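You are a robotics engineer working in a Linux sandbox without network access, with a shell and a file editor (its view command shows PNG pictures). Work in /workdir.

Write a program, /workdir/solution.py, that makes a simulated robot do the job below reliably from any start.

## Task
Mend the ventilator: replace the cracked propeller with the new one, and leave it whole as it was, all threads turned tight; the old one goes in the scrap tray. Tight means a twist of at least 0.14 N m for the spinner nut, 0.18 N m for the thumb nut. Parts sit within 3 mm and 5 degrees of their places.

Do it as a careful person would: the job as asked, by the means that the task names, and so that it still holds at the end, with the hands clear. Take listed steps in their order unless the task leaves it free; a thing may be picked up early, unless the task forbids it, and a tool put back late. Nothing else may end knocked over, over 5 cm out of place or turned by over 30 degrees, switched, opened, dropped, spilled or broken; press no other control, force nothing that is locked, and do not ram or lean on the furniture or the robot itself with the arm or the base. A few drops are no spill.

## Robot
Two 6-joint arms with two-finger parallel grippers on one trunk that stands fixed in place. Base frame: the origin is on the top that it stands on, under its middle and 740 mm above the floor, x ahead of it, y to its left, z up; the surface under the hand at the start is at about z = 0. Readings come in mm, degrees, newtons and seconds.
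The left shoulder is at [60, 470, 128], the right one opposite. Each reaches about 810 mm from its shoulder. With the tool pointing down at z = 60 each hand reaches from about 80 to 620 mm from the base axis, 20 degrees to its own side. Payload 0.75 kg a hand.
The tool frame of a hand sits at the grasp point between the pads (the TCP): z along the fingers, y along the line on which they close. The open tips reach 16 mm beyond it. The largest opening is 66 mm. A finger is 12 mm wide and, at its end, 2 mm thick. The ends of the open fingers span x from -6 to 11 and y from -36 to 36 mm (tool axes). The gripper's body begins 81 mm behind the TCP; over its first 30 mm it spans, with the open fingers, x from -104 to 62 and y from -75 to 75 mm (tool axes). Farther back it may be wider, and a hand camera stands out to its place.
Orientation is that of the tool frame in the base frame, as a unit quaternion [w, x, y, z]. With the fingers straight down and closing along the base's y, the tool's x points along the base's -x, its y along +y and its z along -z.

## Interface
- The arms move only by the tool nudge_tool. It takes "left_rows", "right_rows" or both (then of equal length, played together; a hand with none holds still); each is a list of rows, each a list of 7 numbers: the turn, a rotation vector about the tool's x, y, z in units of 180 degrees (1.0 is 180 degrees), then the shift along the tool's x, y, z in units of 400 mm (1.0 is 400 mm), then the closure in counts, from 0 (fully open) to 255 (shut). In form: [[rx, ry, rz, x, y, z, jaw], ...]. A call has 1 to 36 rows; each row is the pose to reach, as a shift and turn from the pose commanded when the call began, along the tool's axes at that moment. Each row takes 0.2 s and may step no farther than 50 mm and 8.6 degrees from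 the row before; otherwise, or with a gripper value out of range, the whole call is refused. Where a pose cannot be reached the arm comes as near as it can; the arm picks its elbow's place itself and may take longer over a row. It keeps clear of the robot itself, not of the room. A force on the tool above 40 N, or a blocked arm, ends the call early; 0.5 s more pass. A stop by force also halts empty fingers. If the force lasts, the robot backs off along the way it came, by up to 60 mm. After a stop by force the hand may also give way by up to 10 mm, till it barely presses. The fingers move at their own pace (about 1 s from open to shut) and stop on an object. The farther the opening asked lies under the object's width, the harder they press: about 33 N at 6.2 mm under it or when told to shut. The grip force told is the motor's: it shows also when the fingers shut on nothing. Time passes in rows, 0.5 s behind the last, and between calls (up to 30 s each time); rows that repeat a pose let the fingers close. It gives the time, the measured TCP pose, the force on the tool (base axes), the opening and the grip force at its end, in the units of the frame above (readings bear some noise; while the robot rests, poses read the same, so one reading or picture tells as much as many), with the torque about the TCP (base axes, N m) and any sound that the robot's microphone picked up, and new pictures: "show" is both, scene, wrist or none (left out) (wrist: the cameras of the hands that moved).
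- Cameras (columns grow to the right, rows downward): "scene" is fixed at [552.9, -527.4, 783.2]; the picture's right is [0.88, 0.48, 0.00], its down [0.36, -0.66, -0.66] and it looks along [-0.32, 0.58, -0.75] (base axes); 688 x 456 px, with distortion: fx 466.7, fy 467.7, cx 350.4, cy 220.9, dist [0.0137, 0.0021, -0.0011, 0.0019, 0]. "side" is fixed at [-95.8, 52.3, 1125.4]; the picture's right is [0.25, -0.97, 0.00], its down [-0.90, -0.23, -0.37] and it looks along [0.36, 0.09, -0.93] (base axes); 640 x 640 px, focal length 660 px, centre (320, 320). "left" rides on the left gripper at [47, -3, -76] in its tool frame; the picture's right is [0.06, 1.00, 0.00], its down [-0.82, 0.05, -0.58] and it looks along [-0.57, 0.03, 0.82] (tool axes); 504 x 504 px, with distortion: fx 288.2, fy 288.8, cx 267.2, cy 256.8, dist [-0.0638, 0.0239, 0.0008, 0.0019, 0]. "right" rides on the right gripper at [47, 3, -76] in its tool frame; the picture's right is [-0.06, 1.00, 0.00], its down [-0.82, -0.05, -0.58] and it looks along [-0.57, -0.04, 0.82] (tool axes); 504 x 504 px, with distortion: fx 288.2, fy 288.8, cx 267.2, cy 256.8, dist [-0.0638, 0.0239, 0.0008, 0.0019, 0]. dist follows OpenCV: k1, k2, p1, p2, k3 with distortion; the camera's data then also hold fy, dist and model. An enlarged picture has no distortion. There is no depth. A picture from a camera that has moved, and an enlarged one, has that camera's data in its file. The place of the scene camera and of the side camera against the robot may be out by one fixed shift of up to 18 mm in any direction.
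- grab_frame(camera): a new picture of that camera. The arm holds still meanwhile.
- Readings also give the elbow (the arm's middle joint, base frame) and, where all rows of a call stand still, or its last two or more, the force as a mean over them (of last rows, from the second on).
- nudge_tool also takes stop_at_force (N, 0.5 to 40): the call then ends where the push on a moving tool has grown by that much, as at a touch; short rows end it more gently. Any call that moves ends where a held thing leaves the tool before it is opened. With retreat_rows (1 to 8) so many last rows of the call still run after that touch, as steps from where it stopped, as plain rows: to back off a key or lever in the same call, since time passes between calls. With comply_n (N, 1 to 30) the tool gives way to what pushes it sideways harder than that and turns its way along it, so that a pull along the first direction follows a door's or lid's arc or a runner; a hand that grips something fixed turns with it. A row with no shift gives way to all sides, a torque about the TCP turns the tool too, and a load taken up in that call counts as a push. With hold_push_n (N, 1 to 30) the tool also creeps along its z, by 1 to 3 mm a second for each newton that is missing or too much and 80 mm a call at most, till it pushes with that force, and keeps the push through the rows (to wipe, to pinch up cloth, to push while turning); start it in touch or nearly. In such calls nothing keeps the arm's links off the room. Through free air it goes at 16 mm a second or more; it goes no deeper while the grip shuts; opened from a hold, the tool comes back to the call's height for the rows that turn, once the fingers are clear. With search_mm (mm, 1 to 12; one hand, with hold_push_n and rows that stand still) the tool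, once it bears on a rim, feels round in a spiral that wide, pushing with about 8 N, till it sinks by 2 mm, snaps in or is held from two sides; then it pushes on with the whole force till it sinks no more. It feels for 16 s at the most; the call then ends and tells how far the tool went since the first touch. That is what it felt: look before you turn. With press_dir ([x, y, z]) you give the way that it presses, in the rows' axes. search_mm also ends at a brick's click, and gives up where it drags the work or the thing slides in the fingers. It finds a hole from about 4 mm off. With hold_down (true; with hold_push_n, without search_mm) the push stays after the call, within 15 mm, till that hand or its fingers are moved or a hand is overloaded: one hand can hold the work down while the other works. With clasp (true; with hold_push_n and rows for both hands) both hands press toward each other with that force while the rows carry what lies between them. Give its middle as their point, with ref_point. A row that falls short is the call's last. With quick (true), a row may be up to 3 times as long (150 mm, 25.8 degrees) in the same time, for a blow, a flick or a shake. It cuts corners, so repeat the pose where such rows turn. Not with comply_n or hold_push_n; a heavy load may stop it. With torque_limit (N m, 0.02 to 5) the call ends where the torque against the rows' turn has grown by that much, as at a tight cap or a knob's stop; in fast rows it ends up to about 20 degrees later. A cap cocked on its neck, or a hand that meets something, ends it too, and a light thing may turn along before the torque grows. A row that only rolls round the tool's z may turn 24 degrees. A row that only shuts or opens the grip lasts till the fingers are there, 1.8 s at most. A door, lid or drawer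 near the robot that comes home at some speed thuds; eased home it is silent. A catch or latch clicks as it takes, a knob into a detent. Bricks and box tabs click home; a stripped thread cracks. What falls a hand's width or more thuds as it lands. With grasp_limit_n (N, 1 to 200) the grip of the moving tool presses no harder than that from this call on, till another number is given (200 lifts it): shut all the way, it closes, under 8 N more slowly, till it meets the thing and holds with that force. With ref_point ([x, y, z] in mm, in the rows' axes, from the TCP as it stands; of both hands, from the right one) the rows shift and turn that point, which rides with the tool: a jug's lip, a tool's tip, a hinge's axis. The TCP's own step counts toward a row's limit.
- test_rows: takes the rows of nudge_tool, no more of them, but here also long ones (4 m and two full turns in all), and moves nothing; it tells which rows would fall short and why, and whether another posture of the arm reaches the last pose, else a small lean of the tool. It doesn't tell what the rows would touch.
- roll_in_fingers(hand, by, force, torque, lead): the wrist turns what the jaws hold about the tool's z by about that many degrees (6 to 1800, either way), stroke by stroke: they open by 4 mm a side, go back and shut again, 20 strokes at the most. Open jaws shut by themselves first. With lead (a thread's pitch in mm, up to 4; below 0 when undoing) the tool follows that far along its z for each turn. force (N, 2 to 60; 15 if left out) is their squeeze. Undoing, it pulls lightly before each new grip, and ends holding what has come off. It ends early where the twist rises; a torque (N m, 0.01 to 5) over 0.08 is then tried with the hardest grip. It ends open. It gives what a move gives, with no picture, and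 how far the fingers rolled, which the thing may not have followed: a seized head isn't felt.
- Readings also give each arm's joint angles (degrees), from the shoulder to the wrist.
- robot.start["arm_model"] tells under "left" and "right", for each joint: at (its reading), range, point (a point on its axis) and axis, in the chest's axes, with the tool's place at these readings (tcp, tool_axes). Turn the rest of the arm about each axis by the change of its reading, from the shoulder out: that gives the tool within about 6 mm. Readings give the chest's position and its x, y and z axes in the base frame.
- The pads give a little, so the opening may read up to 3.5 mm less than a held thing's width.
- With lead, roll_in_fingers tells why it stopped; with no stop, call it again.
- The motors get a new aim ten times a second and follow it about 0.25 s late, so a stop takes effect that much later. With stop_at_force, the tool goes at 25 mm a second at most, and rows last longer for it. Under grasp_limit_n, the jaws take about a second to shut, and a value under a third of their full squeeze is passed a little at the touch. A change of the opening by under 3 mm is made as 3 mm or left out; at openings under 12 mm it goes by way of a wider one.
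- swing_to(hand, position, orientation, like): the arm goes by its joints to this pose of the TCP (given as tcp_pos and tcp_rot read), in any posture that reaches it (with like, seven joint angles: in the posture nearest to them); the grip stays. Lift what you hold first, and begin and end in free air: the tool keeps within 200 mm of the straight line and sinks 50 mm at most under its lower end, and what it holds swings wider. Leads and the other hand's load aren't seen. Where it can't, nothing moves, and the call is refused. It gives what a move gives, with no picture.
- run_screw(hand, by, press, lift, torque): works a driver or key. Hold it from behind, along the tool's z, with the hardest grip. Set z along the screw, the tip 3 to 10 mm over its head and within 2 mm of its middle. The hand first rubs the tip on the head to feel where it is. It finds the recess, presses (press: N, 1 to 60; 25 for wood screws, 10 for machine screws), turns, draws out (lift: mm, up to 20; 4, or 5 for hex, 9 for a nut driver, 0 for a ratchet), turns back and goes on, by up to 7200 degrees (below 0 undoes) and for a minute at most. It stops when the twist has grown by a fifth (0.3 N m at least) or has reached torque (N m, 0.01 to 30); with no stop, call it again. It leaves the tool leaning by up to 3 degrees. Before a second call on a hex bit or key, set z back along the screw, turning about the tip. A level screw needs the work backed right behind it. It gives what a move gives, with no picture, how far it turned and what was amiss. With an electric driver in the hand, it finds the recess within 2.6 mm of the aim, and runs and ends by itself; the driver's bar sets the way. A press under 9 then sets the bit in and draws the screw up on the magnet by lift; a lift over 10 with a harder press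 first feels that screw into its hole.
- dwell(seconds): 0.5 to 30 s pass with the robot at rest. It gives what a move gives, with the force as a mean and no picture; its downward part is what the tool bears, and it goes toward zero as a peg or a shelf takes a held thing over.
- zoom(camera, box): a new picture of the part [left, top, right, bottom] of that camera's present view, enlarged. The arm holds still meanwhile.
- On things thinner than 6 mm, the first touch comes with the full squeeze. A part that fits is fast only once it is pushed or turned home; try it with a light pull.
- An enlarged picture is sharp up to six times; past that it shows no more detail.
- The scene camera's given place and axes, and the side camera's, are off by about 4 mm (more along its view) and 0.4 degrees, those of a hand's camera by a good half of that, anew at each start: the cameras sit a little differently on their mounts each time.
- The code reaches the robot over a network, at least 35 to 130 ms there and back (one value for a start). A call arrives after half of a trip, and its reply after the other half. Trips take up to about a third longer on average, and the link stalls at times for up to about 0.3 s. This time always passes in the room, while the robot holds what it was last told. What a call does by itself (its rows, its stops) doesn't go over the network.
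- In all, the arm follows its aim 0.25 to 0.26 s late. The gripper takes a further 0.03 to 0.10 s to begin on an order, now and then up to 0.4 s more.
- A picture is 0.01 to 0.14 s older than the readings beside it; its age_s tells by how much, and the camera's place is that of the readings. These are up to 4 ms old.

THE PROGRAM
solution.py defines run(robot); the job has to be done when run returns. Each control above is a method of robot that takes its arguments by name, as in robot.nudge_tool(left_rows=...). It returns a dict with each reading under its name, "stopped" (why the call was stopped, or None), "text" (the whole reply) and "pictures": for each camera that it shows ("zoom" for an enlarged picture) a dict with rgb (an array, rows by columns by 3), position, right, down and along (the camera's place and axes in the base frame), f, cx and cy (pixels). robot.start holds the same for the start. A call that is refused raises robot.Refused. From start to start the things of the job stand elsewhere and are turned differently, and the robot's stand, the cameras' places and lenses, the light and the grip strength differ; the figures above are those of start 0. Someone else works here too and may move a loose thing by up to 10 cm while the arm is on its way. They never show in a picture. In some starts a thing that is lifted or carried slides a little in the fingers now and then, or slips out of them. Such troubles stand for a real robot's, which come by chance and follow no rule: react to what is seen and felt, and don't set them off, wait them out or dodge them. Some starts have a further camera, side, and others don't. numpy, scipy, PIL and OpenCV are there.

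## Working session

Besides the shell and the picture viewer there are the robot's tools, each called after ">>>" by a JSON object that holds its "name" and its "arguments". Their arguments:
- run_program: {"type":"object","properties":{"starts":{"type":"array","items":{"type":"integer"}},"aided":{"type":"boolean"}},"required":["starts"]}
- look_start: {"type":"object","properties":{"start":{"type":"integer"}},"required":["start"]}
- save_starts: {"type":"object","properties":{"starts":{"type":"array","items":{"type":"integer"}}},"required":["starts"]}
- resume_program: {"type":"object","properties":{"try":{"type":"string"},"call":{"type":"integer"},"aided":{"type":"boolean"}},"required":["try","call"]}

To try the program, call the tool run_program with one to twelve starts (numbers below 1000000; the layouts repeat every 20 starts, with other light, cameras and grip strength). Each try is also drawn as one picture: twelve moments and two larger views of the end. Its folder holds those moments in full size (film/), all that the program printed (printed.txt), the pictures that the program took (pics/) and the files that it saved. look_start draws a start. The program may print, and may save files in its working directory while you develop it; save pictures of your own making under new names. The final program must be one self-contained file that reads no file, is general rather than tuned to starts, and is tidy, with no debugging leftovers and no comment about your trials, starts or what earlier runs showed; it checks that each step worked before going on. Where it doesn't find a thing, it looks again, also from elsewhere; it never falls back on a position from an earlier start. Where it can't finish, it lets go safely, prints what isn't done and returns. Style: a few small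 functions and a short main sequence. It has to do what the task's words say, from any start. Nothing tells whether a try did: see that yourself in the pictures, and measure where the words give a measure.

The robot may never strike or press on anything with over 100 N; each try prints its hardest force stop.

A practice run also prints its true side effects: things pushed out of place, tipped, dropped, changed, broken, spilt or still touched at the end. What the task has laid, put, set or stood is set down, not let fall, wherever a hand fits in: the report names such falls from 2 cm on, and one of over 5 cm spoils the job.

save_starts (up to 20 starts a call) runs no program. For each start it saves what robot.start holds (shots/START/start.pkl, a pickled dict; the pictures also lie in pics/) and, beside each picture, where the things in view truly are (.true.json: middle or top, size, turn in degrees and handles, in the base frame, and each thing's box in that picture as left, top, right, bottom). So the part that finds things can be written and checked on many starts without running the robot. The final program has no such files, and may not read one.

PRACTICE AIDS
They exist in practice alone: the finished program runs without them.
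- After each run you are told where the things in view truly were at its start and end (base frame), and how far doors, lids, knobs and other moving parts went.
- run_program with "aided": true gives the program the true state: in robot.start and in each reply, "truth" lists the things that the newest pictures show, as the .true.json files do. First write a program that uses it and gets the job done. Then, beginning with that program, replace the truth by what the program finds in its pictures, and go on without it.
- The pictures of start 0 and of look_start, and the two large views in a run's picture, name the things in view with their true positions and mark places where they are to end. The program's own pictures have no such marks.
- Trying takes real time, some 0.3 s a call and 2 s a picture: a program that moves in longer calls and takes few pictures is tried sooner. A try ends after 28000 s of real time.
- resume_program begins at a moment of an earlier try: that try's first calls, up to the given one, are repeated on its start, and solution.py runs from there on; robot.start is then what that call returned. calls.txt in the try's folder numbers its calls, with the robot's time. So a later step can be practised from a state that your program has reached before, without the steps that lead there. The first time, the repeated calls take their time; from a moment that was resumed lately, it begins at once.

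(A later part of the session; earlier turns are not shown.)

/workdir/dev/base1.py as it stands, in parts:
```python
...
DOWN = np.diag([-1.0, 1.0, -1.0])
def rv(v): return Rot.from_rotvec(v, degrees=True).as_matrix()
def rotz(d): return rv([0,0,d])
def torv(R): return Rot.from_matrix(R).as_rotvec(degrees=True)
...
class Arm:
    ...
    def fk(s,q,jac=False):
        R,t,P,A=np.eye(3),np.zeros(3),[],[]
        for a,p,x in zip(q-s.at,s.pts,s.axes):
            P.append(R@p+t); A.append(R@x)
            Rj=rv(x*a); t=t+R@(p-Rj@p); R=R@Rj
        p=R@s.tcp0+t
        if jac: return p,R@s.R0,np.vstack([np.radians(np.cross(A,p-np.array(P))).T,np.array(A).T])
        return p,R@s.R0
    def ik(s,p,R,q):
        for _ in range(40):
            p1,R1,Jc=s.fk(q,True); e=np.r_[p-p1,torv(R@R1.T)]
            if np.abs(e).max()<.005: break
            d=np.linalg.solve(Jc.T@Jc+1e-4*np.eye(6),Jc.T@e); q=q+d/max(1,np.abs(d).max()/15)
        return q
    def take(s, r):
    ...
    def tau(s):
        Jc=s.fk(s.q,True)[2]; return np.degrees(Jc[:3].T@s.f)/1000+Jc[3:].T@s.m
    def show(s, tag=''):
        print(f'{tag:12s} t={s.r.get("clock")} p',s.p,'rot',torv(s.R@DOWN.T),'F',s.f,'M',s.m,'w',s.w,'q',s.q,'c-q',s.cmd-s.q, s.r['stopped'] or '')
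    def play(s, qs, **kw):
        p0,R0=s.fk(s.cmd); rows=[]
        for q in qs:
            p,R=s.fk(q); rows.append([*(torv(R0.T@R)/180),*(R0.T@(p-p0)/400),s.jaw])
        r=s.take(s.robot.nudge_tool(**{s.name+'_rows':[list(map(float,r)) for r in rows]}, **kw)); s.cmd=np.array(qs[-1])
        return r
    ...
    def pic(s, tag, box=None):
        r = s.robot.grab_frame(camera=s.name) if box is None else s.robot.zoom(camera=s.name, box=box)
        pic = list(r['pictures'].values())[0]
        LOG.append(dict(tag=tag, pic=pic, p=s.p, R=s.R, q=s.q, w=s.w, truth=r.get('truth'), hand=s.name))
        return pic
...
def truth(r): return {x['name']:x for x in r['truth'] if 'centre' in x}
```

>>> {"name": "run_program", "arguments": {"starts": [8,4], "aided": true}}

```text
start 8: the program ran to its end; ended at 111 s after 102 calls; force stops 0; side effects: none; picture: runs/006_start8/film.png
truly, at the start (base frame, mm): propeller middle [207.0, -90.0, 16.0], turned 56.0 degrees; louvre panel middle [407.0, 50.0, 105.0], turned -90.0 degrees; spinner nut middle [420.0, 50.0, 83.0], turned -90.0 degrees; thumb nut middle [313.0, 50.0, 100.0], turned -90.0 degrees; cracked propeller middle [421.0, 50.0, 54.0], turned -90.0 degrees; scrap tray top [520.0, -200.0, 4.0], turned -90.0 degrees; scrap tray middle [520.0, -200.0, 15.0], turned -90.0 degrees
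truly, at the end (base frame, mm): propeller middle [207.0, -90.0, 16.0], turned 56.0 degrees; louvre panel middle [407.0, 50.0, 105.0], turned -90.0 degrees; spinner nut middle [420.0, 50.0, 83.0], turned -90.0 degrees; thumb nut middle [313.0, 50.0, 100.0], turned -90.0 degrees; cracked propeller middle [421.0, 50.0, 54.0], turned -90.0 degrees; scrap tray top [520.0, -200.0, 4.0], turned -90.0 degrees; fan leaflet middle [673.0, 243.0, 133.0], turned -81.0 degrees; scrap tray middle [520.0, -200.0, 15.0], turned -90.0 degrees
-0.46  0.34 -0.51 -0.4  -0.6 ] c-q [-0.29 -0.87  0.19  0.15 -0.16 -0.62] tau [ 0.17 -0.09 -2.14  0.12 -1.24  0.04]
-0.5 moved [-0.26 -0.29  0.19 -0.53 -0.21 -0.5 ] c-q [-0.28 -1.08  0.35  0.18 -0.45 -0.62] tau [-0.05  0.34 -1.2   0.03 -0.87  0.06]
0.5 moved [ 0.03 -0.05  0.05  0.37 -0.01 -0.  ] c-q [-0.06 -0.54 -0.05  0.31  0.06 -0.12] tau [-0.25  0.21 -1.1  -0.24 -0.78 -0.03]
0.5 moved [ 0.11  0.   -0.05  0.35  0.37  0.4 ] c-q [ 0.08 -0.04 -0.36  0.46  0.19 -0.02] tau [-0.25  0.81  1.18 -0.2   0.24 -0.01]
0.5 moved [ 0.36  0.03 -0.16  0.63  0.42  0.6 ] c-q [-0.03  0.44 -0.55  0.33  0.28 -0.12] tau [ 0.09  0.57  2.    0.05  0.87 -0.02]
0.5 moved [ 0.26  0.15 -0.37  0.28  0.55  0.5 ] c-q [-0.04  0.79 -0.53  0.55  0.23 -0.12] tau [-0.04  0.63  2.11 -0.1   0.91 -0.06]
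0.5 moved [ 0.24  0.54 -0.4   0.62  0.48  0.4 ] c-q [-0.03  0.75 -0.48  0.43  0.25 -0.02] tau [-0.14  0.16  2.07 -0.14  1.16 -0.05]
0.5 moved [ 0.14  0.51 -0.35  0.66  0.46  0.4 ] c-q [ 0.09  0.74 -0.48  0.26  0.29  0.08] tau [ 0.02  0.37  2.18 -0.02  1.12 -0.01]
0.5 moved [ 0.5   0.45 -0.27  0.1   0.55  1.  ] c-q [-0.16  0.79 -0.57  0.66  0.24 -0.42] tau [ 0.1   0.59  2.11 -0.01  0.93 -0.02]
0.5 moved [ 0.05  0.52 -0.4   0.83  0.59  0.1 ] c-q [ 0.04  0.77 -0.52  0.33  0.15 -0.02] tau [ 0.13  0.44  1.98 -0.05  0.94 -0.03]
0.5 moved [ 0.29  0.2  -0.07  0.39  0.12  0.7 ] c-q [ 0.    1.07 -0.8   0.44  0.53 -0.22] tau [-0.06  0.04  1.55 -0.13  0.86 -0.01]
0.5 moved [ 0.27  0.79 -0.65  0.28  0.77  0.6 ] c-q [-0.01  0.78 -0.5   0.66  0.26 -0.32] tau [-0.07  0.09  1.63 -0.14  0.88 -0.04]
-1.5 moved [-0.57 -0.01  0.35 -1.08 -0.96 -1.3 ] c-q [-0.2  -0.72  0.2   0.24 -0.28 -0.52] tau [ 0.39  0.04 -1.97  0.23 -1.2   0.01]
-1.5 moved [-0.73 -1.2   0.93 -1.42 -1.34 -1.6 ] c-q [-0.22 -1.01  0.32  0.16 -0.44 -0.42] tau [ 0.48 -0.43 -2.22  0.31 -1.09  0.03]
-1.5 moved [-0.57 -1.55  1.05 -1.48 -1.59 -1.4 ] c-q [-0.4  -0.96  0.32  0.14 -0.34 -0.52] tau [ 0.3   0.09 -2.15  0.17 -1.36  0.03]
-1.5 moved [-0.82 -1.68  1.2  -1.61 -1.76 -1.1 ] c-q [-0.33 -0.78  0.18  0.25 -0.08 -0.92] tau [ 0.26  0.12 -2.06  0.15 -1.35  0.06]
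2 moved [ 0.51  0.25 -0.53  1.8   1.56  1.  ] c-q [ 0.16  0.97 -0.7   0.45  0.36  0.08] tau [ 0.04  0.65  2.29 -0.01  1.05 -0.07]
dwell c-q [ 0.13  0.9  -0.53  0.33  0.22 -0.02] tau [-0.17  0.37  1.83 -0.11  0.91 -0.02]
dwell c-q [ 0.11  0.86 -0.45  0.32  0.23 -0.02] tau [-0.12  0.21  1.35 -0.08  0.7  -0.05]
dwell c-q [ 0.14  0.81 -0.38  0.23  0.2  -0.02] tau [-0.05  0.07  0.98 -0.03  0.54 -0.05]

start 4: the program ran to its end; ended at 112 s after 102 calls; force stops 0; side effects: none; picture: runs/006_start4/film.png
truly, at the start (base frame, mm): propeller middle [121.0, -186.0, 16.0], turned -105.0 degrees; louvre panel middle [207.0, 50.0, 105.0], turned -90.0 degrees; spinner nut middle [220.0, 50.0, 83.0], turned -90.0 degrees; thumb nut middle [113.0, 50.0, 100.0], turned -90.0 degrees; cracked propeller middle [221.0, 50.0, 54.0], turned -90.0 degrees; scrap tray top [320.0, -200.0, 4.0], turned -90.0 degrees; scrap tray middle [320.0, -200.0, 15.0], turned -90.0 degrees; fan leaflet middle [456.0, 418.0, 133.0], turned -106.0 degrees
truly, at the end (base frame, mm): propeller middle [121.0, -186.0, 16.0], turned -105.0 degrees; louvre panel middle [207.0, 50.0, 105.0], turned -90.0 degrees; spinner nut middle [220.0, 50.0, 83.0], turned -90.0 degrees; thumb nut middle [113.0, 50.0, 100.0], turned -90.0 degrees; cracked propeller middle [221.0, 50.0, 54.0], turned -90.0 degrees; scrap tray top [320.0, -200.0, 4.0], turned -90.0 degrees; scrap tray middle [320.0, -200.0, 15.0], turned -90.0 degrees; fan leaflet middle [456.0, 418.0, 133.0], turned -106.0 degrees
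-0.33  0.08 -0.21 -0.4  -1.  ] c-q [-0.11 -1.3   0.54  0.04 -0.37 -0.11] tau [ 0.33  0.22 -1.94  0.18 -1.3  -0.01]
-0.5 moved [-0.15 -0.41  0.21 -0.53 -0.24 -0.5 ] c-q [-0.21 -1.4   0.68  0.06 -0.63 -0.11] tau [ 0.13 -0.29 -2.59  0.08 -1.42  0.03]
0.5 moved [-0.02 -0.04  0.07  0.09  0.    0.5 ] c-q [ 0.06 -0.85  0.26  0.48 -0.13 -0.11] tau [-0.21  0.08 -1.72 -0.21 -1.11 -0.01]
0.5 moved [ 0.1  -0.03 -0.01  0.55  0.51  0.4 ] c-q [ 0.21 -0.32 -0.09  0.42 -0.14 -0.01] tau [-0.17  0.74  0.87 -0.1   0.04 -0.02]
0.5 moved [ 0.18  0.02 -0.02  0.59  0.18  0.5 ] c-q [ 0.28  0.16 -0.42  0.34  0.18 -0.01] tau [-0.07  0.75  1.44 -0.06  0.41 -0.05]
0.5 moved [ 0.55 -0.01 -0.14  0.17  0.34  0.5 ] c-q [-0.02  0.67 -0.63  0.66  0.34 -0.01] tau [ 0.16  0.55  2.17  0.06  1.   -0.03]
0.5 moved [ 0.21  0.22 -0.41  0.5   0.68  0.6 ] c-q [ 0.02  0.94 -0.56  0.66  0.16 -0.11] tau [-0.39  0.69  2.11 -0.23  0.98 -0.04]
0.5 moved [ 0.2   0.65 -0.33  0.6   0.51  0.5 ] c-q [ 0.08  0.8  -0.58  0.56  0.15 -0.11] tau [-0.2   0.1   1.52 -0.15  0.84 -0.02]
0.5 moved [ 0.33  0.38 -0.27  0.52  0.28  0.7 ] c-q [-0.    0.92 -0.66  0.54  0.37 -0.31] tau [ 0.24  0.39  2.07  0.07  1.05 -0.03]
0.5 moved [ 0.19  0.45 -0.32  0.6   0.42  0.4 ] c-q [ 0.05  0.97 -0.69  0.44  0.46 -0.21] tau [-0.16 -0.01  1.55 -0.19  0.93 -0.05]
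0.5 moved [ 0.07  0.61 -0.56  0.58  0.72  0.  ] c-q [ 0.23  0.87 -0.48  0.36  0.24  0.29] tau [-0.29  0.13  2.03 -0.23  1.14 -0.02]
0.5 moved [ 0.21  0.74 -0.46  0.6   0.51  0.5 ] c-q [ 0.27  0.63 -0.37  0.26  0.23  0.29] tau [-0.19  0.21  1.7  -0.22  0.91 -0.02]
-1.5 moved [-0.24  0.03  0.39 -1.47 -0.99 -0.9 ] c-q [-0.24 -0.91  0.29  0.22 -0.28 -0.31] tau [-0.09 -0.14 -1.86 -0.   -1.03  0.02]
-1.5 moved [-0.64 -1.32  0.94 -1.52 -1.36 -1.3 ] c-q [-0.35 -1.09  0.4   0.24 -0.42 -0.51] tau [ 0.21  0.2  -1.93  0.13 -1.28  0.03]
-1.5 moved [-0.89 -1.48  0.99 -1.4  -1.47 -1.7 ] c-q [-0.21 -1.11  0.46  0.14 -0.45 -0.31] tau [ 0.28  0.06 -2.01  0.14 -1.22  0.  ]
-1.5 moved [-0.6  -1.49  1.02 -1.4  -1.5  -1.4 ] c-q [-0.36 -1.12  0.49  0.04 -0.46 -0.41] tau [ 0.2   0.09 -1.98  0.13 -1.27  0.05]
2 moved [ 0.53  0.04 -0.17  1.52  1.2   1.3 ] c-q [ 0.11  0.84 -0.74  0.52  0.34  0.29] tau [-0.29  0.22  1.74 -0.19  0.92 -0.05]
dwell c-q [-0.02  0.79 -0.4   0.46  0.14  0.09] tau [-0.12  0.34  1.5  -0.04  0.8   0.  ]
dwell c-q [-0.03  0.78 -0.37  0.45  0.17  0.09] tau [-0.03  0.07  0.89 -0.05  0.53 -0.04]
dwell c-q [-0.04  0.74 -0.32  0.45  0.15  0.09] tau [-0.02 -0.08  0.57 -0.    0.36  0.  ]
```

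```bash
cd /workdir; head -38 runs/006_start8/printed.txt | cut -c1-200; echo; sed -n '36,70p' runs/006_start8/printed.txt | cut -c1-140 | awk 'NR%2==1'; cat runs/006_start8/calls.txt | head -8
```

```text
start        t=0.0 p [256.9 134.5 298.9] rot [ 0.54  0.27 -0.05] F [ 0.  -0.3  0.6] M [-0.03 -0.01 -0.01] w 66.0 q [ 59.6    8.38  65.66   0.   106.58  59.5 ] c-q [0. 0. 0. 0. 0. 0.] 
there        t=2.0 p [310.5  52.7 172.8] rot [0.34 0.27 0.05] F [-6.   8.3 -3.4] M [0.16 0.05 0.01] w 66.0 q [58.99 26.76 62.59  0.1  91.11 59.  ] c-q [-0.07  0.5  -0.28 -0.06 -0.65 -0.12] 
-2 moved [-0.98  0.1   0.34 -1.69 -1.96 -2.  ] c-q [-0.09 -1.6   0.78 -0.37 -0.68 -0.12] tau [ 0.16 -1.37 -3.41  0.08 -2.19  0.01]
-2 moved [-0.97 -1.99  1.76 -2.03 -2.44 -2.  ] c-q [-0.12 -1.61  0.42 -0.34 -0.24 -0.12] tau [ 0.29 -0.84 -3.21  0.07 -2.28  0.02]
2 moved [ 0.85 -0.05 -0.48  1.32  1.69  1.8 ] c-q [ 0.04  0.44 -0.5   0.35  0.07  0.08] tau [0.01 1.49 3.07 0.03 1.81 0.03]
2 moved [ 0.85  2.09 -1.75  2.22  2.15  1.9 ] c-q [ 0.19  0.35 -0.15  0.13 -0.08  0.18] tau [-0.29  1.37  3.24 -0.12  2.04  0.  ]
2 moved [ 1.11  1.85 -1.14  1.9   1.74  2.1 ] c-q [ 0.08  0.5  -0.41  0.22  0.18  0.08] tau [-0.03  1.83  3.42 -0.15  1.98 -0.04]
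-0.5 moved [-0.13  0.15 -0.22  0.09  0.01 -0.1 ] c-q [-0.04 -0.15  0.16 -0.37 -0.33 -0.32] tau [-0.02  0.01  1.07  0.03  1.04  0.04]
-0.5 moved [-0.13 -0.    0.19 -0.71 -0.71 -0.7 ] c-q [-0.17 -0.65  0.32 -0.16 -0.12 -0.12] tau [-0.1  -0.72 -2.07  0.04 -1.37  0.01]
-0.5 moved [-0.27 -0.01  0.32 -0.49 -0.37 -0.3 ] c-q [-0.15 -1.13  0.35 -0.17 -0.25 -0.32] tau [ 0.09 -0.86 -2.33  0.09 -1.53  0.01]
-0.5 moved [-0.32  0.    0.06 -0.41 -0.23 -0.8 ] c-q [-0.08 -1.64  0.64 -0.26 -0.51 -0.02] tau [-0.4  -0.88 -3.31 -0.08 -2.37  0.02]
-0.5 moved [-0.27 -0.3   0.39 -0.49 -0.62 -0.2 ] c-q [-0.06 -1.84  0.59 -0.27 -0.4  -0.32] tau [-0.02 -0.35 -3.12  0.04 -2.5  -0.  ]
-0.5 moved [-0.29 -0.53  0.32 -0.49 -0.36 -0.7 ] c-q [-0.02 -1.81  0.63 -0.28 -0.54 -0.12] tau [ 0.18 -0.51 -2.89  0.09 -2.23 -0.  ]
-0.5 moved [-0.1  -0.4   0.24 -0.7  -0.47 -0.6 ] c-q [-0.17 -1.91  0.74 -0.08 -0.57 -0.02] tau [ 0.01 -1.13 -3.53  0.05 -2.46  0.04]
-0.5 moved [-0.35 -0.57  0.45 -0.32 -0.56 -0.3 ] c-q [-0.07 -1.84  0.64 -0.26 -0.51 -0.22] tau [ 0.58 -0.53 -3.04  0.27 -2.31  0.05]
-0.5 moved [-0.26 -0.6   0.44 -0.58 -0.57 -0.8 ] c-q [-0.06 -1.74  0.55 -0.17 -0.44  0.08] tau [ 0.65  0.12 -1.82  0.34 -1.64  0.01]
-0.5 moved [-0.21 -0.24  0.   -0.3  -0.18 -0.1 ] c-q [-0.1  -2.01  0.89 -0.37 -0.77 -0.32] tau [ 0.4  -0.77 -2.8   0.15 -1.97  0.01]
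0.5 moved [ 0.02 -0.1   0.36  0.01 -0.34 -0.  ] c-q [ 0.13 -1.4   0.19  0.12  0.07  0.18] tau [ 0.02 -0.35 -2.89 -0.07 -2.26  0.01]
0.5 moved [ 0.15 -0.04 -0.25  0.58  0.91  0.6 ] c-q [ 0.23 -0.86  0.09  0.04 -0.34  0.08] tau [-0.53  1.8   2.43 -0.21  1.09  0.01]
0.5 moved [ 0.39 -0.01 -0.09  0.2   0.21  0.3 ] c-q [ 0.09 -0.36 -0.17  0.35 -0.05  0.28] tau [ 0.02  1.3   2.17  0.01  1.1  -0.02]
0.5 moved [ 0.21 -0.02 -0.3   0.6   0.61  0.6 ] c-q [ 0.13  0.17 -0.22  0.24 -0.16  0.18] tau [-0.11  0.93  2.93 -0.05  1.98 -0.01]
0.5 moved [ 0.19  0.07 -0.03  0.59 -0.01  0.3 ] c-q [ 0.2   0.59 -0.54  0.15  0.35  0.38] tau [-0.13  0.58  2.07 -0.11  1.49 -0.06]
0.5 moved [ 0.22  0.72 -0.53  0.51  0.76  0.6 ] c-q [ 0.23  0.37 -0.36  0.14  0.09  0.28] tau [-0.24  1.14  3.06 -0.16  2.01 -0.01]
0.5 moved [ 0.22  0.33 -0.33  0.51  0.45  0.3 ] c-q [ 0.26  0.54 -0.38  0.14  0.14  0.48] tau [-0.29  0.64  1.96 -0.2   1.35 -0.04]
0.5 moved [ 0.31  0.42 -0.13  0.5   0.36  0.7 ] c-q [ 0.21  0.62 -0.6   0.13  0.28  0.28] tau [-0.27  1.04  3.21 -0.14  2.2  -0.01]
0.5 moved [ 0.27  0.55 -0.4   0.49  0.53  0.7 ] c-q [ 0.19  0.57 -0.55  0.15  0.25  0.08] tau [-0.01  1.52  3.15 -0.1   1.92 -0.  ]
0.5 moved [ 0.24  0.76 -0.74  0.52  0.73  0.2 ] c-q [ 0.2   0.31 -0.17  0.13  0.01  0.38] tau [-0.47  1.75  3.24 -0.31  1.86 -0.01]
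-1.5 moved [-0.43  0.13  0.22 -1.21 -1.04 -1.  ] c-q [-0.12 -1.31  0.66 -0.16 -0.45 -0.12] tau [-0.55 -0.89 -2.79 -0.16 -1.93  0.  ]
-1.5 moved [-0.8  -0.85  0.91 -1.5  -1.41 -1.4 ] c-q [-0.07 -1.96  0.8  -0.16 -0.53 -0.22] tau [-0.22 -0.81 -3.35 -0.05 -2.45 -0.  ]
-1.5 moved [-0.62 -1.64  1.3  -1.51 -1.68 -1.6 ] c-q [-0.2  -1.82  0.55 -0.15 -0.36 -0.12] tau [ 0.14 -0.74 -2.82  0.05 -1.97  0.01]
-1.5 moved [-0.77 -1.42  0.82 -1.59 -1.37 -1.3 ] c-q [-0.17 -1.9   0.78 -0.06 -0.48 -0.32] tau [ 0.18 -0.69 -3.15  0.03 -2.28  0.04]
2 moved [ 0.6  -0.06 -0.7   1.8   1.78  1.5 ] c-q [ 0.23  0.16  0.08  0.14 -0.26  0.18] tau [-0.37  0.69  2.29 -0.16  1.6  -0.01]
dwell c-q [ 0.18  0.13  0.16  0.12 -0.26  0.08] tau [-0.17  0.48  1.51 -0.09  1.06 -0.  ]
dwell c-q [ 0.18  0.05  0.26  0.06 -0.27  0.08] tau [-0.09  0.22  1.08 -0.06  0.84 -0.01]
dwell c-q [ 0.16  0.01  0.31  0.05 -0.31  0.08] tau [-0.16  0.08  0.8  -0.11  0.63 -0.  ]
there        t=39.4 p [419.2  49.9 161.4] rot [0.06 0.15 0.08] F [-9.5 10.9 -5.1] M [-0.12 -0.15  0.02] w 66.0 q [ 49.43  48.27  26.69   0.11 105.21  49.5 ] c-q [-0.04 -0.29  0.82 -0.07 -0.68 -0.15] 
-2 moved [-0.98  0.03  0.63 -1.73 -1.59 -1.9 ] c-q [-0.06 -2.32  1.6  -0.35 -1.09 -0.25] tau [ 0.21 -1.05 -2.57  0.11 -2.83  0.01]
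-2 moved [-1.07 -1.28  0.93 -1.89 -1.48 -2.1 ] c-q [ 0.   -3.04  2.07 -0.46 -1.62 -0.15] tau [-0.14  1.5   0.39  0.02 -0.54 -0.01]

there        t=39.4 p [419.2  49.9 161.4] rot [0.06 0.15 0.08] F [-9.5 10.9 -5.1] M [-0.12 -0.15  0.02] w 66.0 q [ 49.43  48.27  26.69   0.1
-2 moved [-1.07 -1.28  0.93 -1.89 -1.48 -2.1 ] c-q [ 0.   -3.04  2.07 -0.46 -1.62 -0.15] tau [-0.14  1.5   0.39  0.02 -0.54 -0.01]
2 moved [ 1.09  0.78 -0.72  1.93  1.59  2.1 ] c-q [ 0.25  0.33 -0.26  0.02  0.13  0.25] tau [-0.04  1.49  2.45 -0.06  2.32 -0.03]
-0.5 moved [-0.02  0.56  0.57 -0.01 -0.8  -0.1 ] c-q [-0.04 -1.3   0.48 -0.26 -0.16 -0.15] tau [ 0.1  -1.65 -2.42  0.13 -2.22  0.01]
-0.5 moved [-0.32 -0.21  1.21 -0.31 -1.38 -1.  ] c-q [ 0.01 -2.05  0.34 -0.37 -0.08  0.15] tau [ 0.02 -1.25 -3.04  0.07 -3.36 -0.05]
-0.5 moved [-0.17 -0.19 -0.19 -0.59  0.   -0.2 ] c-q [ 0.03 -2.66  1.54 -0.37 -1.16 -0.25] tau [ 0.09  2.4   1.62  0.06  0.49 -0.  ]
-0.5 moved [-0.3  -0.25  0.11 -0.3  -0.04 -0.5 ] c-q [ 0.02 -3.08  2.15 -0.47 -1.41  0.05] tau [-0.05  0.31 -1.16  0.03 -1.88  0.01]
-0.5 moved [-0.23 -0.44  0.51 -0.61 -0.63 -0.3 ] c-q [-0.03 -2.43  1.13 -0.25 -0.6  -0.35] tau [ 0.07 -1.49 -3.38  0.03 -3.6   0.01]
0.5 moved [ 0.09 -0.11 -0.41 -0.01  0.49  0.5 ] c-q [ 0.17 -2.21  1.55  0.05 -1.09  0.05] tau [-0.14 -0.17 -0.93 -0.04 -1.17 -0.02]
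0.5 moved [ 0.26 -0.02 -0.1   0.49  0.22  0.4 ] c-q [ 0.26 -1.13  1.65 -0.06 -1.09  0.35] tau [-0.55  1.28  1.59 -0.24  1.27  0.  ]
0.5 moved [ 0.16  0.14 -0.21  0.69  0.32  0.8 ] c-q [ 0.26 -0.3   1.05 -0.06 -0.59  0.15] tau [-0.21 -1.02 -0.78 -0.11 -0.31 -0.02]
0.5 moved [ 0.35  1.09 -1.55  0.42  1.18  0.5 ] c-q [ 0.13 -0.74  1.93  0.03 -1.3   0.25] tau [-0.04  2.24  3.03 -0.05  2.7  -0.02]
0.5 moved [ 0.2   1.12 -2.08  0.7   1.51  0.3 ] c-q [ 0.22 -1.23  2.96 -0.07 -1.87  0.25] tau [-0.42  2.25  2.85 -0.22  2.51 -0.  ]
-1.5 moved [-0.7   0.06  0.59 -0.8  -1.08 -0.9 ] c-q [ 0.06 -2.6   1.56 -0.46 -0.89 -0.25] tau [-0.17 -0.92 -2.68 -0.   -3.17 -0.04]
-1.5 moved [-0.73 -1.39  0.71 -1.61 -1.5  -1.6 ] c-q [-0.06 -3.51  2.86 -0.36 -1.88 -0.05] tau [0.01 1.57 1.1  0.08 0.36 0.02]
2 moved [ 0.74  0.03 -1.41  1.61  2.24  1.5 ] c-q [ 0.26 -0.78  1.92  0.03 -1.09  0.55] tau [-0.47  2.22  3.12 -0.23  2.74 -0.02]
dwell c-q [ 0.17 -0.95  2.3   0.03 -1.27  0.45] tau [-0.26  1.16  2.03 -0.09  2.02 -0.05]
start        t=0.0 p [ 326.7 -136.4  274.7] rot [-0.56  0.44  0.2 ] F [-0.1  0.3 -0.1] M [0.01 0.04 0.04] w 66.0 q [ 51.35  15.78  59.98   0
1 2.0 s nudge_tool
2 2.9 s nudge_tool
3 3.6 s nudge_tool
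4 4.4 s nudge_tool
5 5.1 s nudge_tool
6 5.9 s nudge_tool
7 6.6 s nudge_tool
8 7.4 s nudge_tool
```

```bash
cd /workdir; cat > dev/servo1.py <<'EOF'
BAND=np.array([.15,1.0,.48,.2,.28,.2])
def glide(s,p,R,step=20,rstep=5,centre=True,gain=.7,**kw):
    if not hasattr(s,'o'): s.o=np.zeros(6)
    d,t=np.array(p)-s.p,torv(R@s.R.T)
    n=int(max(1,np.ceil(np.linalg.norm(d)/step),np.ceil(np.linalg.norm(t)/rstep)))
    q,qs=s.q,[]
    for k in range(1,n+1):
        q1=s.ik(s.p+d*k/n,rv(t*k/n)@s.R,q); sg=np.clip((q1-q)/.04,-1,1); q=q1
        qs.append(q+s.o+BAND*sg)
    if centre: qs+=[qs[-1],qs[-1],q+s.o]
    r=s.play(qs,**kw)
    if not r['stopped']: s.o+=gain*np.clip(q-s.q,-1.5,1.5)
    return r
Arm.glide=glide
def lean(p,base,deg):
    u=np.array([p[0]-base[0],p[1]-base[1],0.]); u/=np.linalg.norm(u)
    return rv(np.cross([0,0,-1],u)*deg)@rotz(np.degrees(np.arctan2(u[1],u[0])))@DOWN
EOF
cat > dev/e4.py <<'EOF'
def run(robot):
    T=truth(robot.start); rng=np.random.default_rng(0)
    v=np.array(T['spinner nut']['centre'])
    for name,p,R in (('left',[v[0]-107,v[1],180],DOWN),('left',[v[0],v[1],165],DOWN),('left',[v[0]-200,v[1]+250,200],DOWN),('right',[v[0],v[1],165],lean(v,(60,-470),38))):
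        A=Arm(robot,name) if name not in globals() else globals()[name]; globals()[name]=A
        p=np.array(p,float)
        A.glide(p,R); A.show('there')
        for centre in (True,False):
            print(name,'centre',centre,'o',A.o)
            for k in range(6):
                t=p+rng.uniform(-3,3,3); es=[]
                for i in range(3):
                    A.glide(t,R,centre=centre); es.append(A.p-t)
                print('  ',*es,torv(A.R@R.T))
            t=p.copy(); A.glide(t,R,centre=centre); A.glide(t,R,centre=centre); es=[]
            for k in range(5):
                t[2]-=4; A.glide(t,R,centre=centre); es.append(A.p-t)
            print('  down',*es)
            A.take(robot.dwell(seconds=4)); print('  dwell',A.p-t)
            A.glide(p,R)
EOF
cat dev/base1.py dev/servo1.py dev/e4.py > solution.py
```

```text
(no output)
```

>>> {"name": "run_program", "arguments": {"starts": [10], "aided": true}}

```text
start 10: the program ran to its end; ended at 279 s after 220 calls; force stops 0; side effects: none; picture: runs/007_start10/film.png
truly, at the start (base frame, mm): propeller middle [174.0, -65.0, 16.0], turned 84.0 degrees; louvre panel middle [407.0, 50.0, 105.0], turned -90.0 degrees; spinner nut middle [420.0, 50.0, 83.0], turned -90.0 degrees; thumb nut middle [313.0, 50.0, 100.0], turned -90.0 degrees; cracked propeller middle [421.0, 50.0, 54.0], turned -90.0 degrees; scrap tray top [520.0, -200.0, 4.0], turned -90.0 degrees; scrap tray middle [520.0, -200.0, 15.0], turned -90.0 degrees
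truly, at the end (base frame, mm): propeller middle [174.0, -65.0, 16.0], turned 84.0 degrees; louvre panel middle [407.0, 50.0, 105.0], turned -90.0 degrees; spinner nut middle [420.0, 50.0, 83.0], turned -90.0 degrees; thumb nut middle [313.0, 50.0, 100.0], turned -90.0 degrees; cracked propeller middle [421.0, 50.0, 54.0], turned -90.0 degrees; scrap tray top [520.0, -200.0, 4.0], turned -90.0 degrees; scrap tray middle [520.0, -200.0, 15.0], turned -90.0 degrees
8  0.52  1.59] [-0.26 -0.31  0.07]
   [-0.99 -0.11 -2.27] [ 0.51 -0.01  2.83] [ 0.41 -0.21 -1.47] [0.39 0.52 0.02]
   [ 0.71 -0.79 -1.17] [-1.59  0.51  2.43] [ 0.71 -0.19 -1.57] [ 0.23  0.16 -0.04]
  down [-0.6  1.6  1.1] [ 0.1 -0.7 -1.7] [-0.1 -0.1  2.5] [-0.5  0.  -1.6] [-0.2 -0.2  0.8]
  dwell [-0.2  0.   0.7]
left centre False o [-0.11  0.51 -0.34  0.02  0.18  0.  ]
   [ 0.34 -1.01 -2.29] [-0.26  1.49  1.51] [ 1.54 -0.11 -0.69] [ 0.2  -0.02 -0.03]
   [-1.58  0.41  0.86] [ 0.72 -0.59 -0.74] [-0.78  0.21  1.16] [-0.07  0.17  0.07]
   [ 0.61 -0.54  1.36] [ 0.11 -0.64 -2.44] [-0.09  0.76  0.36] [ 0.1  -0.07  0.33]
   [ 0.67 -0.78 -0.59] [-0.13  1.02  0.81] [-0.63 -0.88 -0.09] [-0.04  0.2  -0.04]
   [0.09 0.46 1.9 ] [-0.21 -0.14 -2.3 ] [0.49 0.46 1.5 ] [-0.1  -0.27  0.03]
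   [ 0.07  0.34 -1.69] [ 0.17 -0.16  1.91] [-1.03 -0.56 -0.89] [ 0.15  0.21 -0.02]
  down [-0.2 -0.2  2. ] [ 0.9 -0.5 -2.1] [0.2 0.  1. ] [-0.1 -0.4 -1.6] [-0.9  0.   1.2]
  dwell [-1.3  0.5  0.9]
there        t=212.4 p [419.6  49.9 159.8] rot [ 18.29 -34.23  53.18] F [-0.1 -0.8  0.7] M [-0.14  0.08 -0.03] w 65.9 q [55.24 32.75 62.91  0.41 47.03 -0.2 ] c-q [ 0.07 -0.44  0.01 -0.4  -0.21  0.15] 
right centre True o [ 0.05 -0.31  0.01 -0.28 -0.14  0.11]
   [-0.14 -0.39 -6.29] [ 0.86  1.11 -2.89] [-0.34  0.11 -1.79] [-0.14  0.21 -0.1 ]
   [0.43 0.28 0.5 ] [-0.57 -0.22 -1.9 ] [-0.87 -1.02 -1.  ] [-0.19  0.49 -0.19]
   [0.75 0.02 3.53] [-0.95 -0.18  2.43] [-0.15 -0.38  2.73] [ 0.16 -0.09 -0.15]
   [0.2  0.65 1.3 ] [-0.5  -0.05  0.5 ] [-0.5  -0.45  1.  ] [ 0.07  0.25 -0.21]
   [ 1.73  0.62 -1.1 ] [-1.07 -1.28 -5.2 ] [0.33 1.42 0.1 ] [ 0.32 -0.01  0.25]
   [ 0.83 -0.95  0.85] [-0.27  1.35  1.15] [ 0.43 -0.85 -1.25] [-0.13  0.1  -0.38]
  down [-0.7  0.2  0.3] [0.6 0.1 0.4] [1.  0.3 0. ] [-0.9 -0.5 -0.7] [-1.2 -0.8 -2.5]
  dwell [-0.9  0.  -0.8]
right centre False o [-0.04 -0.88  0.18 -0.27 -0.38  0.11]
   [ 0.47  0.54 -1.05] [ 0.67 -0.16 -0.65] [-1.13  0.24 -0.75] [0.29 0.26 0.21]
   [-0.03 -1.02 -1.22] [-0.83  0.48  0.48] [ 0.87 -0.62  0.38] [-0.09 -0.12 -0.07]
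   [-0.36  0.04  3.97] [-0.46 -0.46  3.87] [0.34 0.54 0.57] [ 0.08 -0.11 -0.07]
   [-0.48  0.09 -0.26] [ 0.52  0.29 -2.96] [-1.28 -0.61 -1.26] [-0.35  0.42  0.31]
   [ 0.95 -0.62 -3.32] [ 0.35 -0.82  3.18] [-1.25  1.48  1.18] [ 0.58  0.35 -0.01]
   [ 1.64 -1.29  2.83] [ 0.54 -0.69  1.23] [ 0.04  0.01 -0.67] [ 0.18  0.07 -0.43]
  down [ 0.  -0.2  1.5] [-0.2 -0.1  1.1] [-0.4  0.1  3.6] [ 0.9 -0.2  1.6] [0.2 0.3 0.4]
  dwell [-0.5  0.  -1.9]
```

```bash
cd /workdir; cat runs/*_start10/printed.txt | cut -c1-200 | head -45
```

```text
there        t=2.8 p [314.4  50.4 176.7] rot [0.5  0.15 0.14] F [-3.5  5.5 -4.3] M [-0.15 -0.09  0.01] w 65.9 q [58.82 27.82 60.11 -0.09 92.6  58.9 ] c-q [ 0.11 -0.5   0.19  0.13 -0.19 -0.02] 
left centre True o [ 0.08 -0.35  0.13  0.09 -0.13 -0.01]
   [-1.02 -0.82 -0.85] [-0.32 -0.52  0.35] [ 1.48  0.58 -0.45] [ 0.01 -0.01  0.1 ]
   [-0.7  -0.68 -3.38] [-0.4  -0.38 -1.28] [ 0.6  -0.18  0.62] [-0.15 -0.15  0.07]
   [-0.64  0.42  4.54] [ 0.26  0.72 -2.36] [ 0.26  0.12 -1.36] [ 0.26  0.   -0.05]
   [ 0.29 -0.8   1.18] [-0.31  0.2  -1.22] [-0.31  0.2  -0.02] [ 0.07  0.09 -0.01]
   [ 0.06 -0.6   2.52] [-0.74  0.1   1.92] [ 0.76  0.2  -0.68] [ 0.19 -0.02  0.01]
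   [ 0.45  0.42 -4.15] [-0.45 -0.18 -0.55] [-0.65  0.52 -0.15] [0.11 0.14 0.04]
  down [ 0.7 -1.1 -0.7] [-0.3 -0.3 -1.7] [ 0.5  0.3 -0.4] [-0.9  1.3 -1.4] [0.1 0.  0.8]
  dwell [ 0.7 -0.1  2.5]
left centre False o [-0.07 -0.52 -0.22  0.13 -0.03  0.01]
   [ 0.8  -0.74  1.23] [-1.6   0.66 -1.17] [ 1.7  -0.84  0.43] [ 0.03 -0.27 -0.2 ]
   [-0.45 -0.42 -0.68] [0.15 1.28 0.42] [ 0.25 -0.32  0.72] [-0.2  -0.16  0.05]
   [-0.69  0.3   1.12] [ 0.91 -0.2   0.52] [ 0.31 -0.8  -2.48] [0.14 0.26 0.08]
   [-0.39  0.09 -1.3 ] [0.21 1.49 1.4 ] [ 0.01 -0.31  1.9 ] [-0.32 -0.14 -0.03]
   [-0.23  0.77 -1.21] [-0.63 -0.13  0.19] [1.27 0.07 0.19] [ 0.12 -0.2  -0.06]
   [-0.23 -0.85 -2.16] [-0.83  0.15 -1.76] [ 0.57 -0.05 -0.76] [ 0.08  0.03 -0.09]
  down [ 1.9 -0.3  1.3] [-0.4 -0.6  0.4] [-0.6  0.3  1.3] [-0.5  0.   1.7] [ 0.3  0.  -0.9]
  dwell [ 0.   0.7 -1.5]
there        t=71.2 p [421.8  51.  168.1] rot [-0.37 -0.37 -0.15] F [ 4.7 -4.4  2.5] M [ 0.06  0.07 -0.03] w 65.9 q [ 49.2   48.61  24.7   -0.   106.19  49.  ] c-q [ 0.12 -0.4   0.14  0.08 -0.13  0.12
left centre True o [ 0.06 -0.52  0.17  0.07 -0.2   0.02]
   [-1.32 -0.24 -5.9 ] [ 0.98  0.56 -0.6 ] [-0.32 -1.04  2.  ] [-0.23 -0.11 -0.09]
   [-0.45 -0.93  2.87] [ 0.65 -0.43  4.57] [ 0.85 -0.23 -1.63] [-0.08 -0.11  0.06]
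   [ 0.33 -0.13 -3.35] [-0.17  0.07 -3.25] [0.73 0.27 4.65] [-0.15 -0.42  0.09]
   [0.16 0.04 9.16] [-0.84 -0.16 -4.94] [-1.24  1.84 -1.64] [0.7  0.45 0.24]
   [ -0.8    1.6  -14.62] [-2.3   1.8  -9.52] [-1.3   1.4   0.58] [0.47 0.35 0.17]
   [-1.34 -0.46 -0.15] [0.36 0.24 1.15] [ 0.36 -0.46 -4.25] [0.04 0.14 0.09]
  down [ 0.5  1.  -3.8] [-1.2  0.1 -3.9] [ 0.3  0.4 -4.4] [-0.9 -0.4  1.4] [-0.1  1.1  4.4]
  dwell [0.  0.8 5.9]
left centre False o [ 0.05 -1.47  1.84 -0.17 -1.16  0.01]
   [ 0.88 -1.1   0.2 ] [ 0.18 -0.6  -6.6 ] [-1.52  0.4  -0.4 ] [0.17 0.49 0.05]
   [ 2.02 -0.28  3.29] [-0.38  0.62  3.39] [-0.98  0.62  0.29] [ 0.28  0.2  -0.16]
   [ 0.07 -0.39 -2.34] [ 1.47 -0.09 -3.94] [-0.83 -0.99 -1.94] [-0.31  0.34 -0.11]
   [ 0.32 -0.09  8.37] [-0.68  0.91 -5.53] [-1.68  1.71 -0.73] [ 0.22  0.17 -0.11]
   [ -1.7    1.65 -12.89] [ 0.2   0.45 -2.09] [0.2  0.35 1.41] [-0.15 -0.16  0.02]
   [-0.83 -0.17  4.04] [-0.23 -0.77 -0.26] [ 1.47 -0.17 -3.16] [-0.02  0.07  0.02]
  down [-0.1 -0.1 -3.9] [-0.2 -0.1 -1.5] [ 0.1  0.9 -0.5] [ 0.2  0.4 -1.6] [0.2 0.1 0.9]
  dwell [ 0.  -0.4  1.6]
there        t=142.5 p [216.2 303.1 197.3] rot [-1.41 -1.21  0.05] F [0.  0.3 0.3] M [ 0.08  0.05 -0.03] w 65.9 q [ 46.81 -25.74 120.94   0.11  82.97  46.8 ] c-q [-0.04  0.37 -0.13 -0.05  0.29 -0.06] 
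left centre True o [-0.01 -0.77  1.02 -0.02 -0.53 -0.02]
   [-2.24  2.27 -3.7 ] [-0.14  0.67 -1.4 ] [-0.54 -0.33 -1.3 ] [-0.04  0.21 -0.35]
   [0.15 0.58 0.23] [ 0.45 -0.22  0.43] [-1.25  0.18 -1.07] [-0.01  0.24 -0.35]
   [ 1.01 -0.56  0.15] [-0.59  1.64  2.65] [ 0.21  0.34 -0.95] [0.45 0.1  0.14]
   [-0.38 -0.68  2.59] [ 1.02 -0.38 -2.61] [-0.68  0.52  1.59] [-0.26 -0.31  0.07]
   [-0.99 -0.11 -2.27] [ 0.51 -0.01  2.83] [ 0.41 -0.21 -1.47] [0.39 0.52 0.02]
```

```bash
cd /workdir; cat > dev/e5.py <<'EOF'
def run(robot):
    A=Arm(robot,'left'); p=np.array([300,60,180.])
    A.glide(p,DOWN); A.glide(p,DOWN,centre=False); A.show('there')
    print('zero moves')
    for k in range(8):
        A.play([A.cmd]); print(A.p,A.cmd-A.q,A.tau())
    for j,st in ((0,.04),(1,.15),(2,.1),(5,.1)):
        print('joint',j)
        for sg in (1,-1):
            out=[]
            for k in range(22):
                d=np.zeros(6); d[j]=sg*st; A.play([A.cmd+d]); out.append(A.cmd-A.q)
            out=np.array(out); print(sg,out[:,j]); print('   others sd',out.std(0))
    print('cart')
    for ax in range(3):
      for sg in (1,-1):
        out=[]
        for k in range(16):
            d=np.zeros(3); d[ax]=sg*.5; pc,Rc=A.fk(A.cmd); A.play([A.ik(pc+d,Rc,A.cmd)]); out.append(A.p[ax])
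        print(ax,sg,np.diff(out))
EOF
cat dev/base1.py dev/servo1.py dev/e5.py > solution.py
```

```text
(no output)
```

>>> {"name": "run_program", "arguments": {"starts": [10], "aided": true}}

```text
start 10: the program ran to its end; ended at 220 s after 282 calls; force stops 0; side effects: none; picture: runs/008_start10/film.png
truly, at the start (base frame, mm): propeller middle [174.0, -65.0, 16.0], turned 84.0 degrees; louvre panel middle [407.0, 50.0, 105.0], turned -90.0 degrees; spinner nut middle [420.0, 50.0, 83.0], turned -90.0 degrees; thumb nut middle [313.0, 50.0, 100.0], turned -90.0 degrees; cracked propeller middle [421.0, 50.0, 54.0], turned -90.0 degrees; scrap tray top [520.0, -200.0, 4.0], turned -90.0 degrees; scrap tray middle [520.0, -200.0, 15.0], turned -90.0 degrees
truly, at the end (base frame, mm): propeller middle [174.0, -65.0, 16.0], turned 84.0 degrees; louvre panel middle [407.0, 50.0, 105.0], turned -90.0 degrees; spinner nut middle [420.0, 50.0, 83.0], turned -90.0 degrees; thumb nut middle [313.0, 50.0, 100.0], turned -90.0 degrees; cracked propeller middle [421.0, 50.0, 54.0], turned -90.0 degrees; scrap tray top [520.0, -200.0, 4.0], turned -90.0 degrees; scrap tray middle [520.0, -200.0, 15.0], turned -90.0 degrees
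-1.71  0.  ]
[298.9  59.5 177.4] [-0.03 -1.71  0.69  0.36 -0.41 -0.44] [-0.32  0.07 -1.95 -0.17 -1.67  0.03]
[298.8  59.5 177.7] [-0.04 -1.68  0.7   0.36 -0.42 -0.34] [-0.15 -0.12 -1.96 -0.07 -1.57  0.02]
[298.7  59.5 177.8] [-0.04 -1.66  0.69  0.35 -0.43 -0.34] [-0.07  0.   -1.81 -0.08 -1.53  0.  ]
[298.6  59.5 177.9] [-0.05 -1.65  0.69  0.35 -0.44 -0.34] [-0.28  0.22 -1.67 -0.12 -1.5   0.03]
[298.5  59.5 178.1] [-0.06 -1.61  0.67  0.34 -0.42 -0.34] [-0.12  0.03 -1.68 -0.08 -1.42 -0.02]
[298.5  59.6 178.2] [-0.06 -1.6   0.67  0.35 -0.44 -0.34] [-0.18  0.18 -1.46 -0.08 -1.29  0.04]
joint 0
1 [-0.05 -0.02  0.02  0.03  0.02  0.06  0.11  0.08  0.06  0.08  0.11  0.08  0.12  0.07  0.02  0.05  0.04  0.07  0.11  0.14  0.17  0.16]
   others sd [0.05 0.12 0.05 0.07 0.05 0.07]
-1 [ 0.11  0.07  0.02 -0.02 -0.05 -0.09 -0.14 -0.17 -0.21 -0.22 -0.24 -0.29 -0.23 -0.26 -0.29 -0.29 -0.33 -0.31 -0.31 -0.28 -0.26 -0.29]
   others sd [0.13 0.07 0.08 0.01 0.11 0.07]
joint 1
1 [-0.83 -0.68 -0.5  -0.35 -0.19 -0.03  0.08  0.22  0.36  0.53  0.42  0.43  0.56  0.69  0.5   0.53  0.68  0.44  0.36  0.45  0.55  0.31]
   others sd [0.06 0.44 0.14 0.04 0.17 0.06]
-1 [ 0.05 -0.09 -0.25 -0.38 -0.53 -0.69 -0.84 -0.98 -1.15 -1.3  -1.43 -1.56 -1.65 -1.79 -1.82 -1.66 -1.71 -1.83 -1.65 -1.79 -1.86 -1.97]
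   others sd [0.03 0.63 0.16 0.04 0.2  0.  ]
joint 2
1 [0.35 0.42 0.48 0.58 0.27 0.24 0.34 0.16 0.22 0.37 0.48 0.58 0.65 0.7  0.64 0.7  0.51 0.56 0.64 0.58 0.63 0.37]
   others sd [0.01 0.21 0.16 0.02 0.15 0.  ]
-1 [ 0.26  0.16  0.14  0.07  0.04 -0.02  0.21  0.35  0.26  0.17  0.15  0.06 -0.02  0.04  0.26  0.17  0.07 -0.05 -0.08  0.24  0.27  0.2 ]
   others sd [0.03 0.06 0.12 0.06 0.12 0.18]
joint 5
1 [-0.14 -0.04  0.06  0.16  0.06  0.16  0.26 -0.04  0.06  0.16  0.26 -0.04  0.06  0.16  0.26  0.06  0.16  0.26  0.06  0.16  0.26  0.06]
   others sd [0.01 0.05 0.03 0.03 0.08 0.11]
-1 [-0.04 -0.14 -0.24 -0.34 -0.14 -0.24 -0.34 -0.44 -0.14 -0.24 -0.34 -0.44 -0.24 -0.34 -0.44 -0.14 -0.24 -0.34 -0.44 -0.14 -0.24 -0.34]
   others sd [0.01 0.05 0.06 0.   0.06 0.11]
cart
0 1 [0.  0.2 0.2 0.2 0.2 0.1 1.  0.1 1.  0.2 0.9 0.1 0.1 0.9 0.8]
0 -1 [ 0.1  0.   0.1 -0.1  0.  -0.8 -0.1 -0.1 -0.8 -0.7 -0.1 -0.4 -0.7 -0.1 -1. ]
1 1 [0.3 0.  0.7 0.6 0.3 0.6 0.1 0.3 0.1 0.2 1.1 0.2 0.2 0.9 1.2]
1 -1 [ 0.   0.  -0.3 -0.1  0.1 -0.7 -0.5 -0.1 -0.7 -0.4  0.  -0.8 -0.3 -0.1 -0.1]
2 1 [0.1 0.5 0.9 0.6 0.6 0.3 0.9 0.8 0.2 1.8 0.2 0.2 0.  0.1 0.2]
2 -1 [ 0.4  0.1  0.  -0.1 -0.1  0.  -0.3 -0.2 -0.9 -0.2 -1.  -0.2 -0.7 -0.2 -0.6]
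```

```bash
cd /workdir; cat > dev/e6.py <<'EOF'
def run(robot):
    A=Arm(robot,'left'); p=np.array([300,60,180.]); rng=np.random.default_rng(1)
    A.glide(p,DOWN); A.glide(p,DOWN); A.show('there')
    def camR():
        c=A.pic('x'); return np.array([c['right'],c['down'],c['along']]).T
    R0=camR(); tot=0
    for st in [.05]*24+list(rng.uniform(.4,1.5,10))+list(-rng.uniform(.4,1.5,10)):
        r=A.take(robot.nudge_tool(left_rows=[[0,0,st/180,0,0,0,0]])); tot+=st
        R=camR(); y=-torv(R@R0.T)[2]
        print('%.2f cmd %.3f got %.3f diff %.3f'%(st,tot,y,tot-y),A.p,A.qr)
EOF
cat dev/base1.py dev/servo1.py dev/e6.py > solution.py
```

```text
(no output)
```

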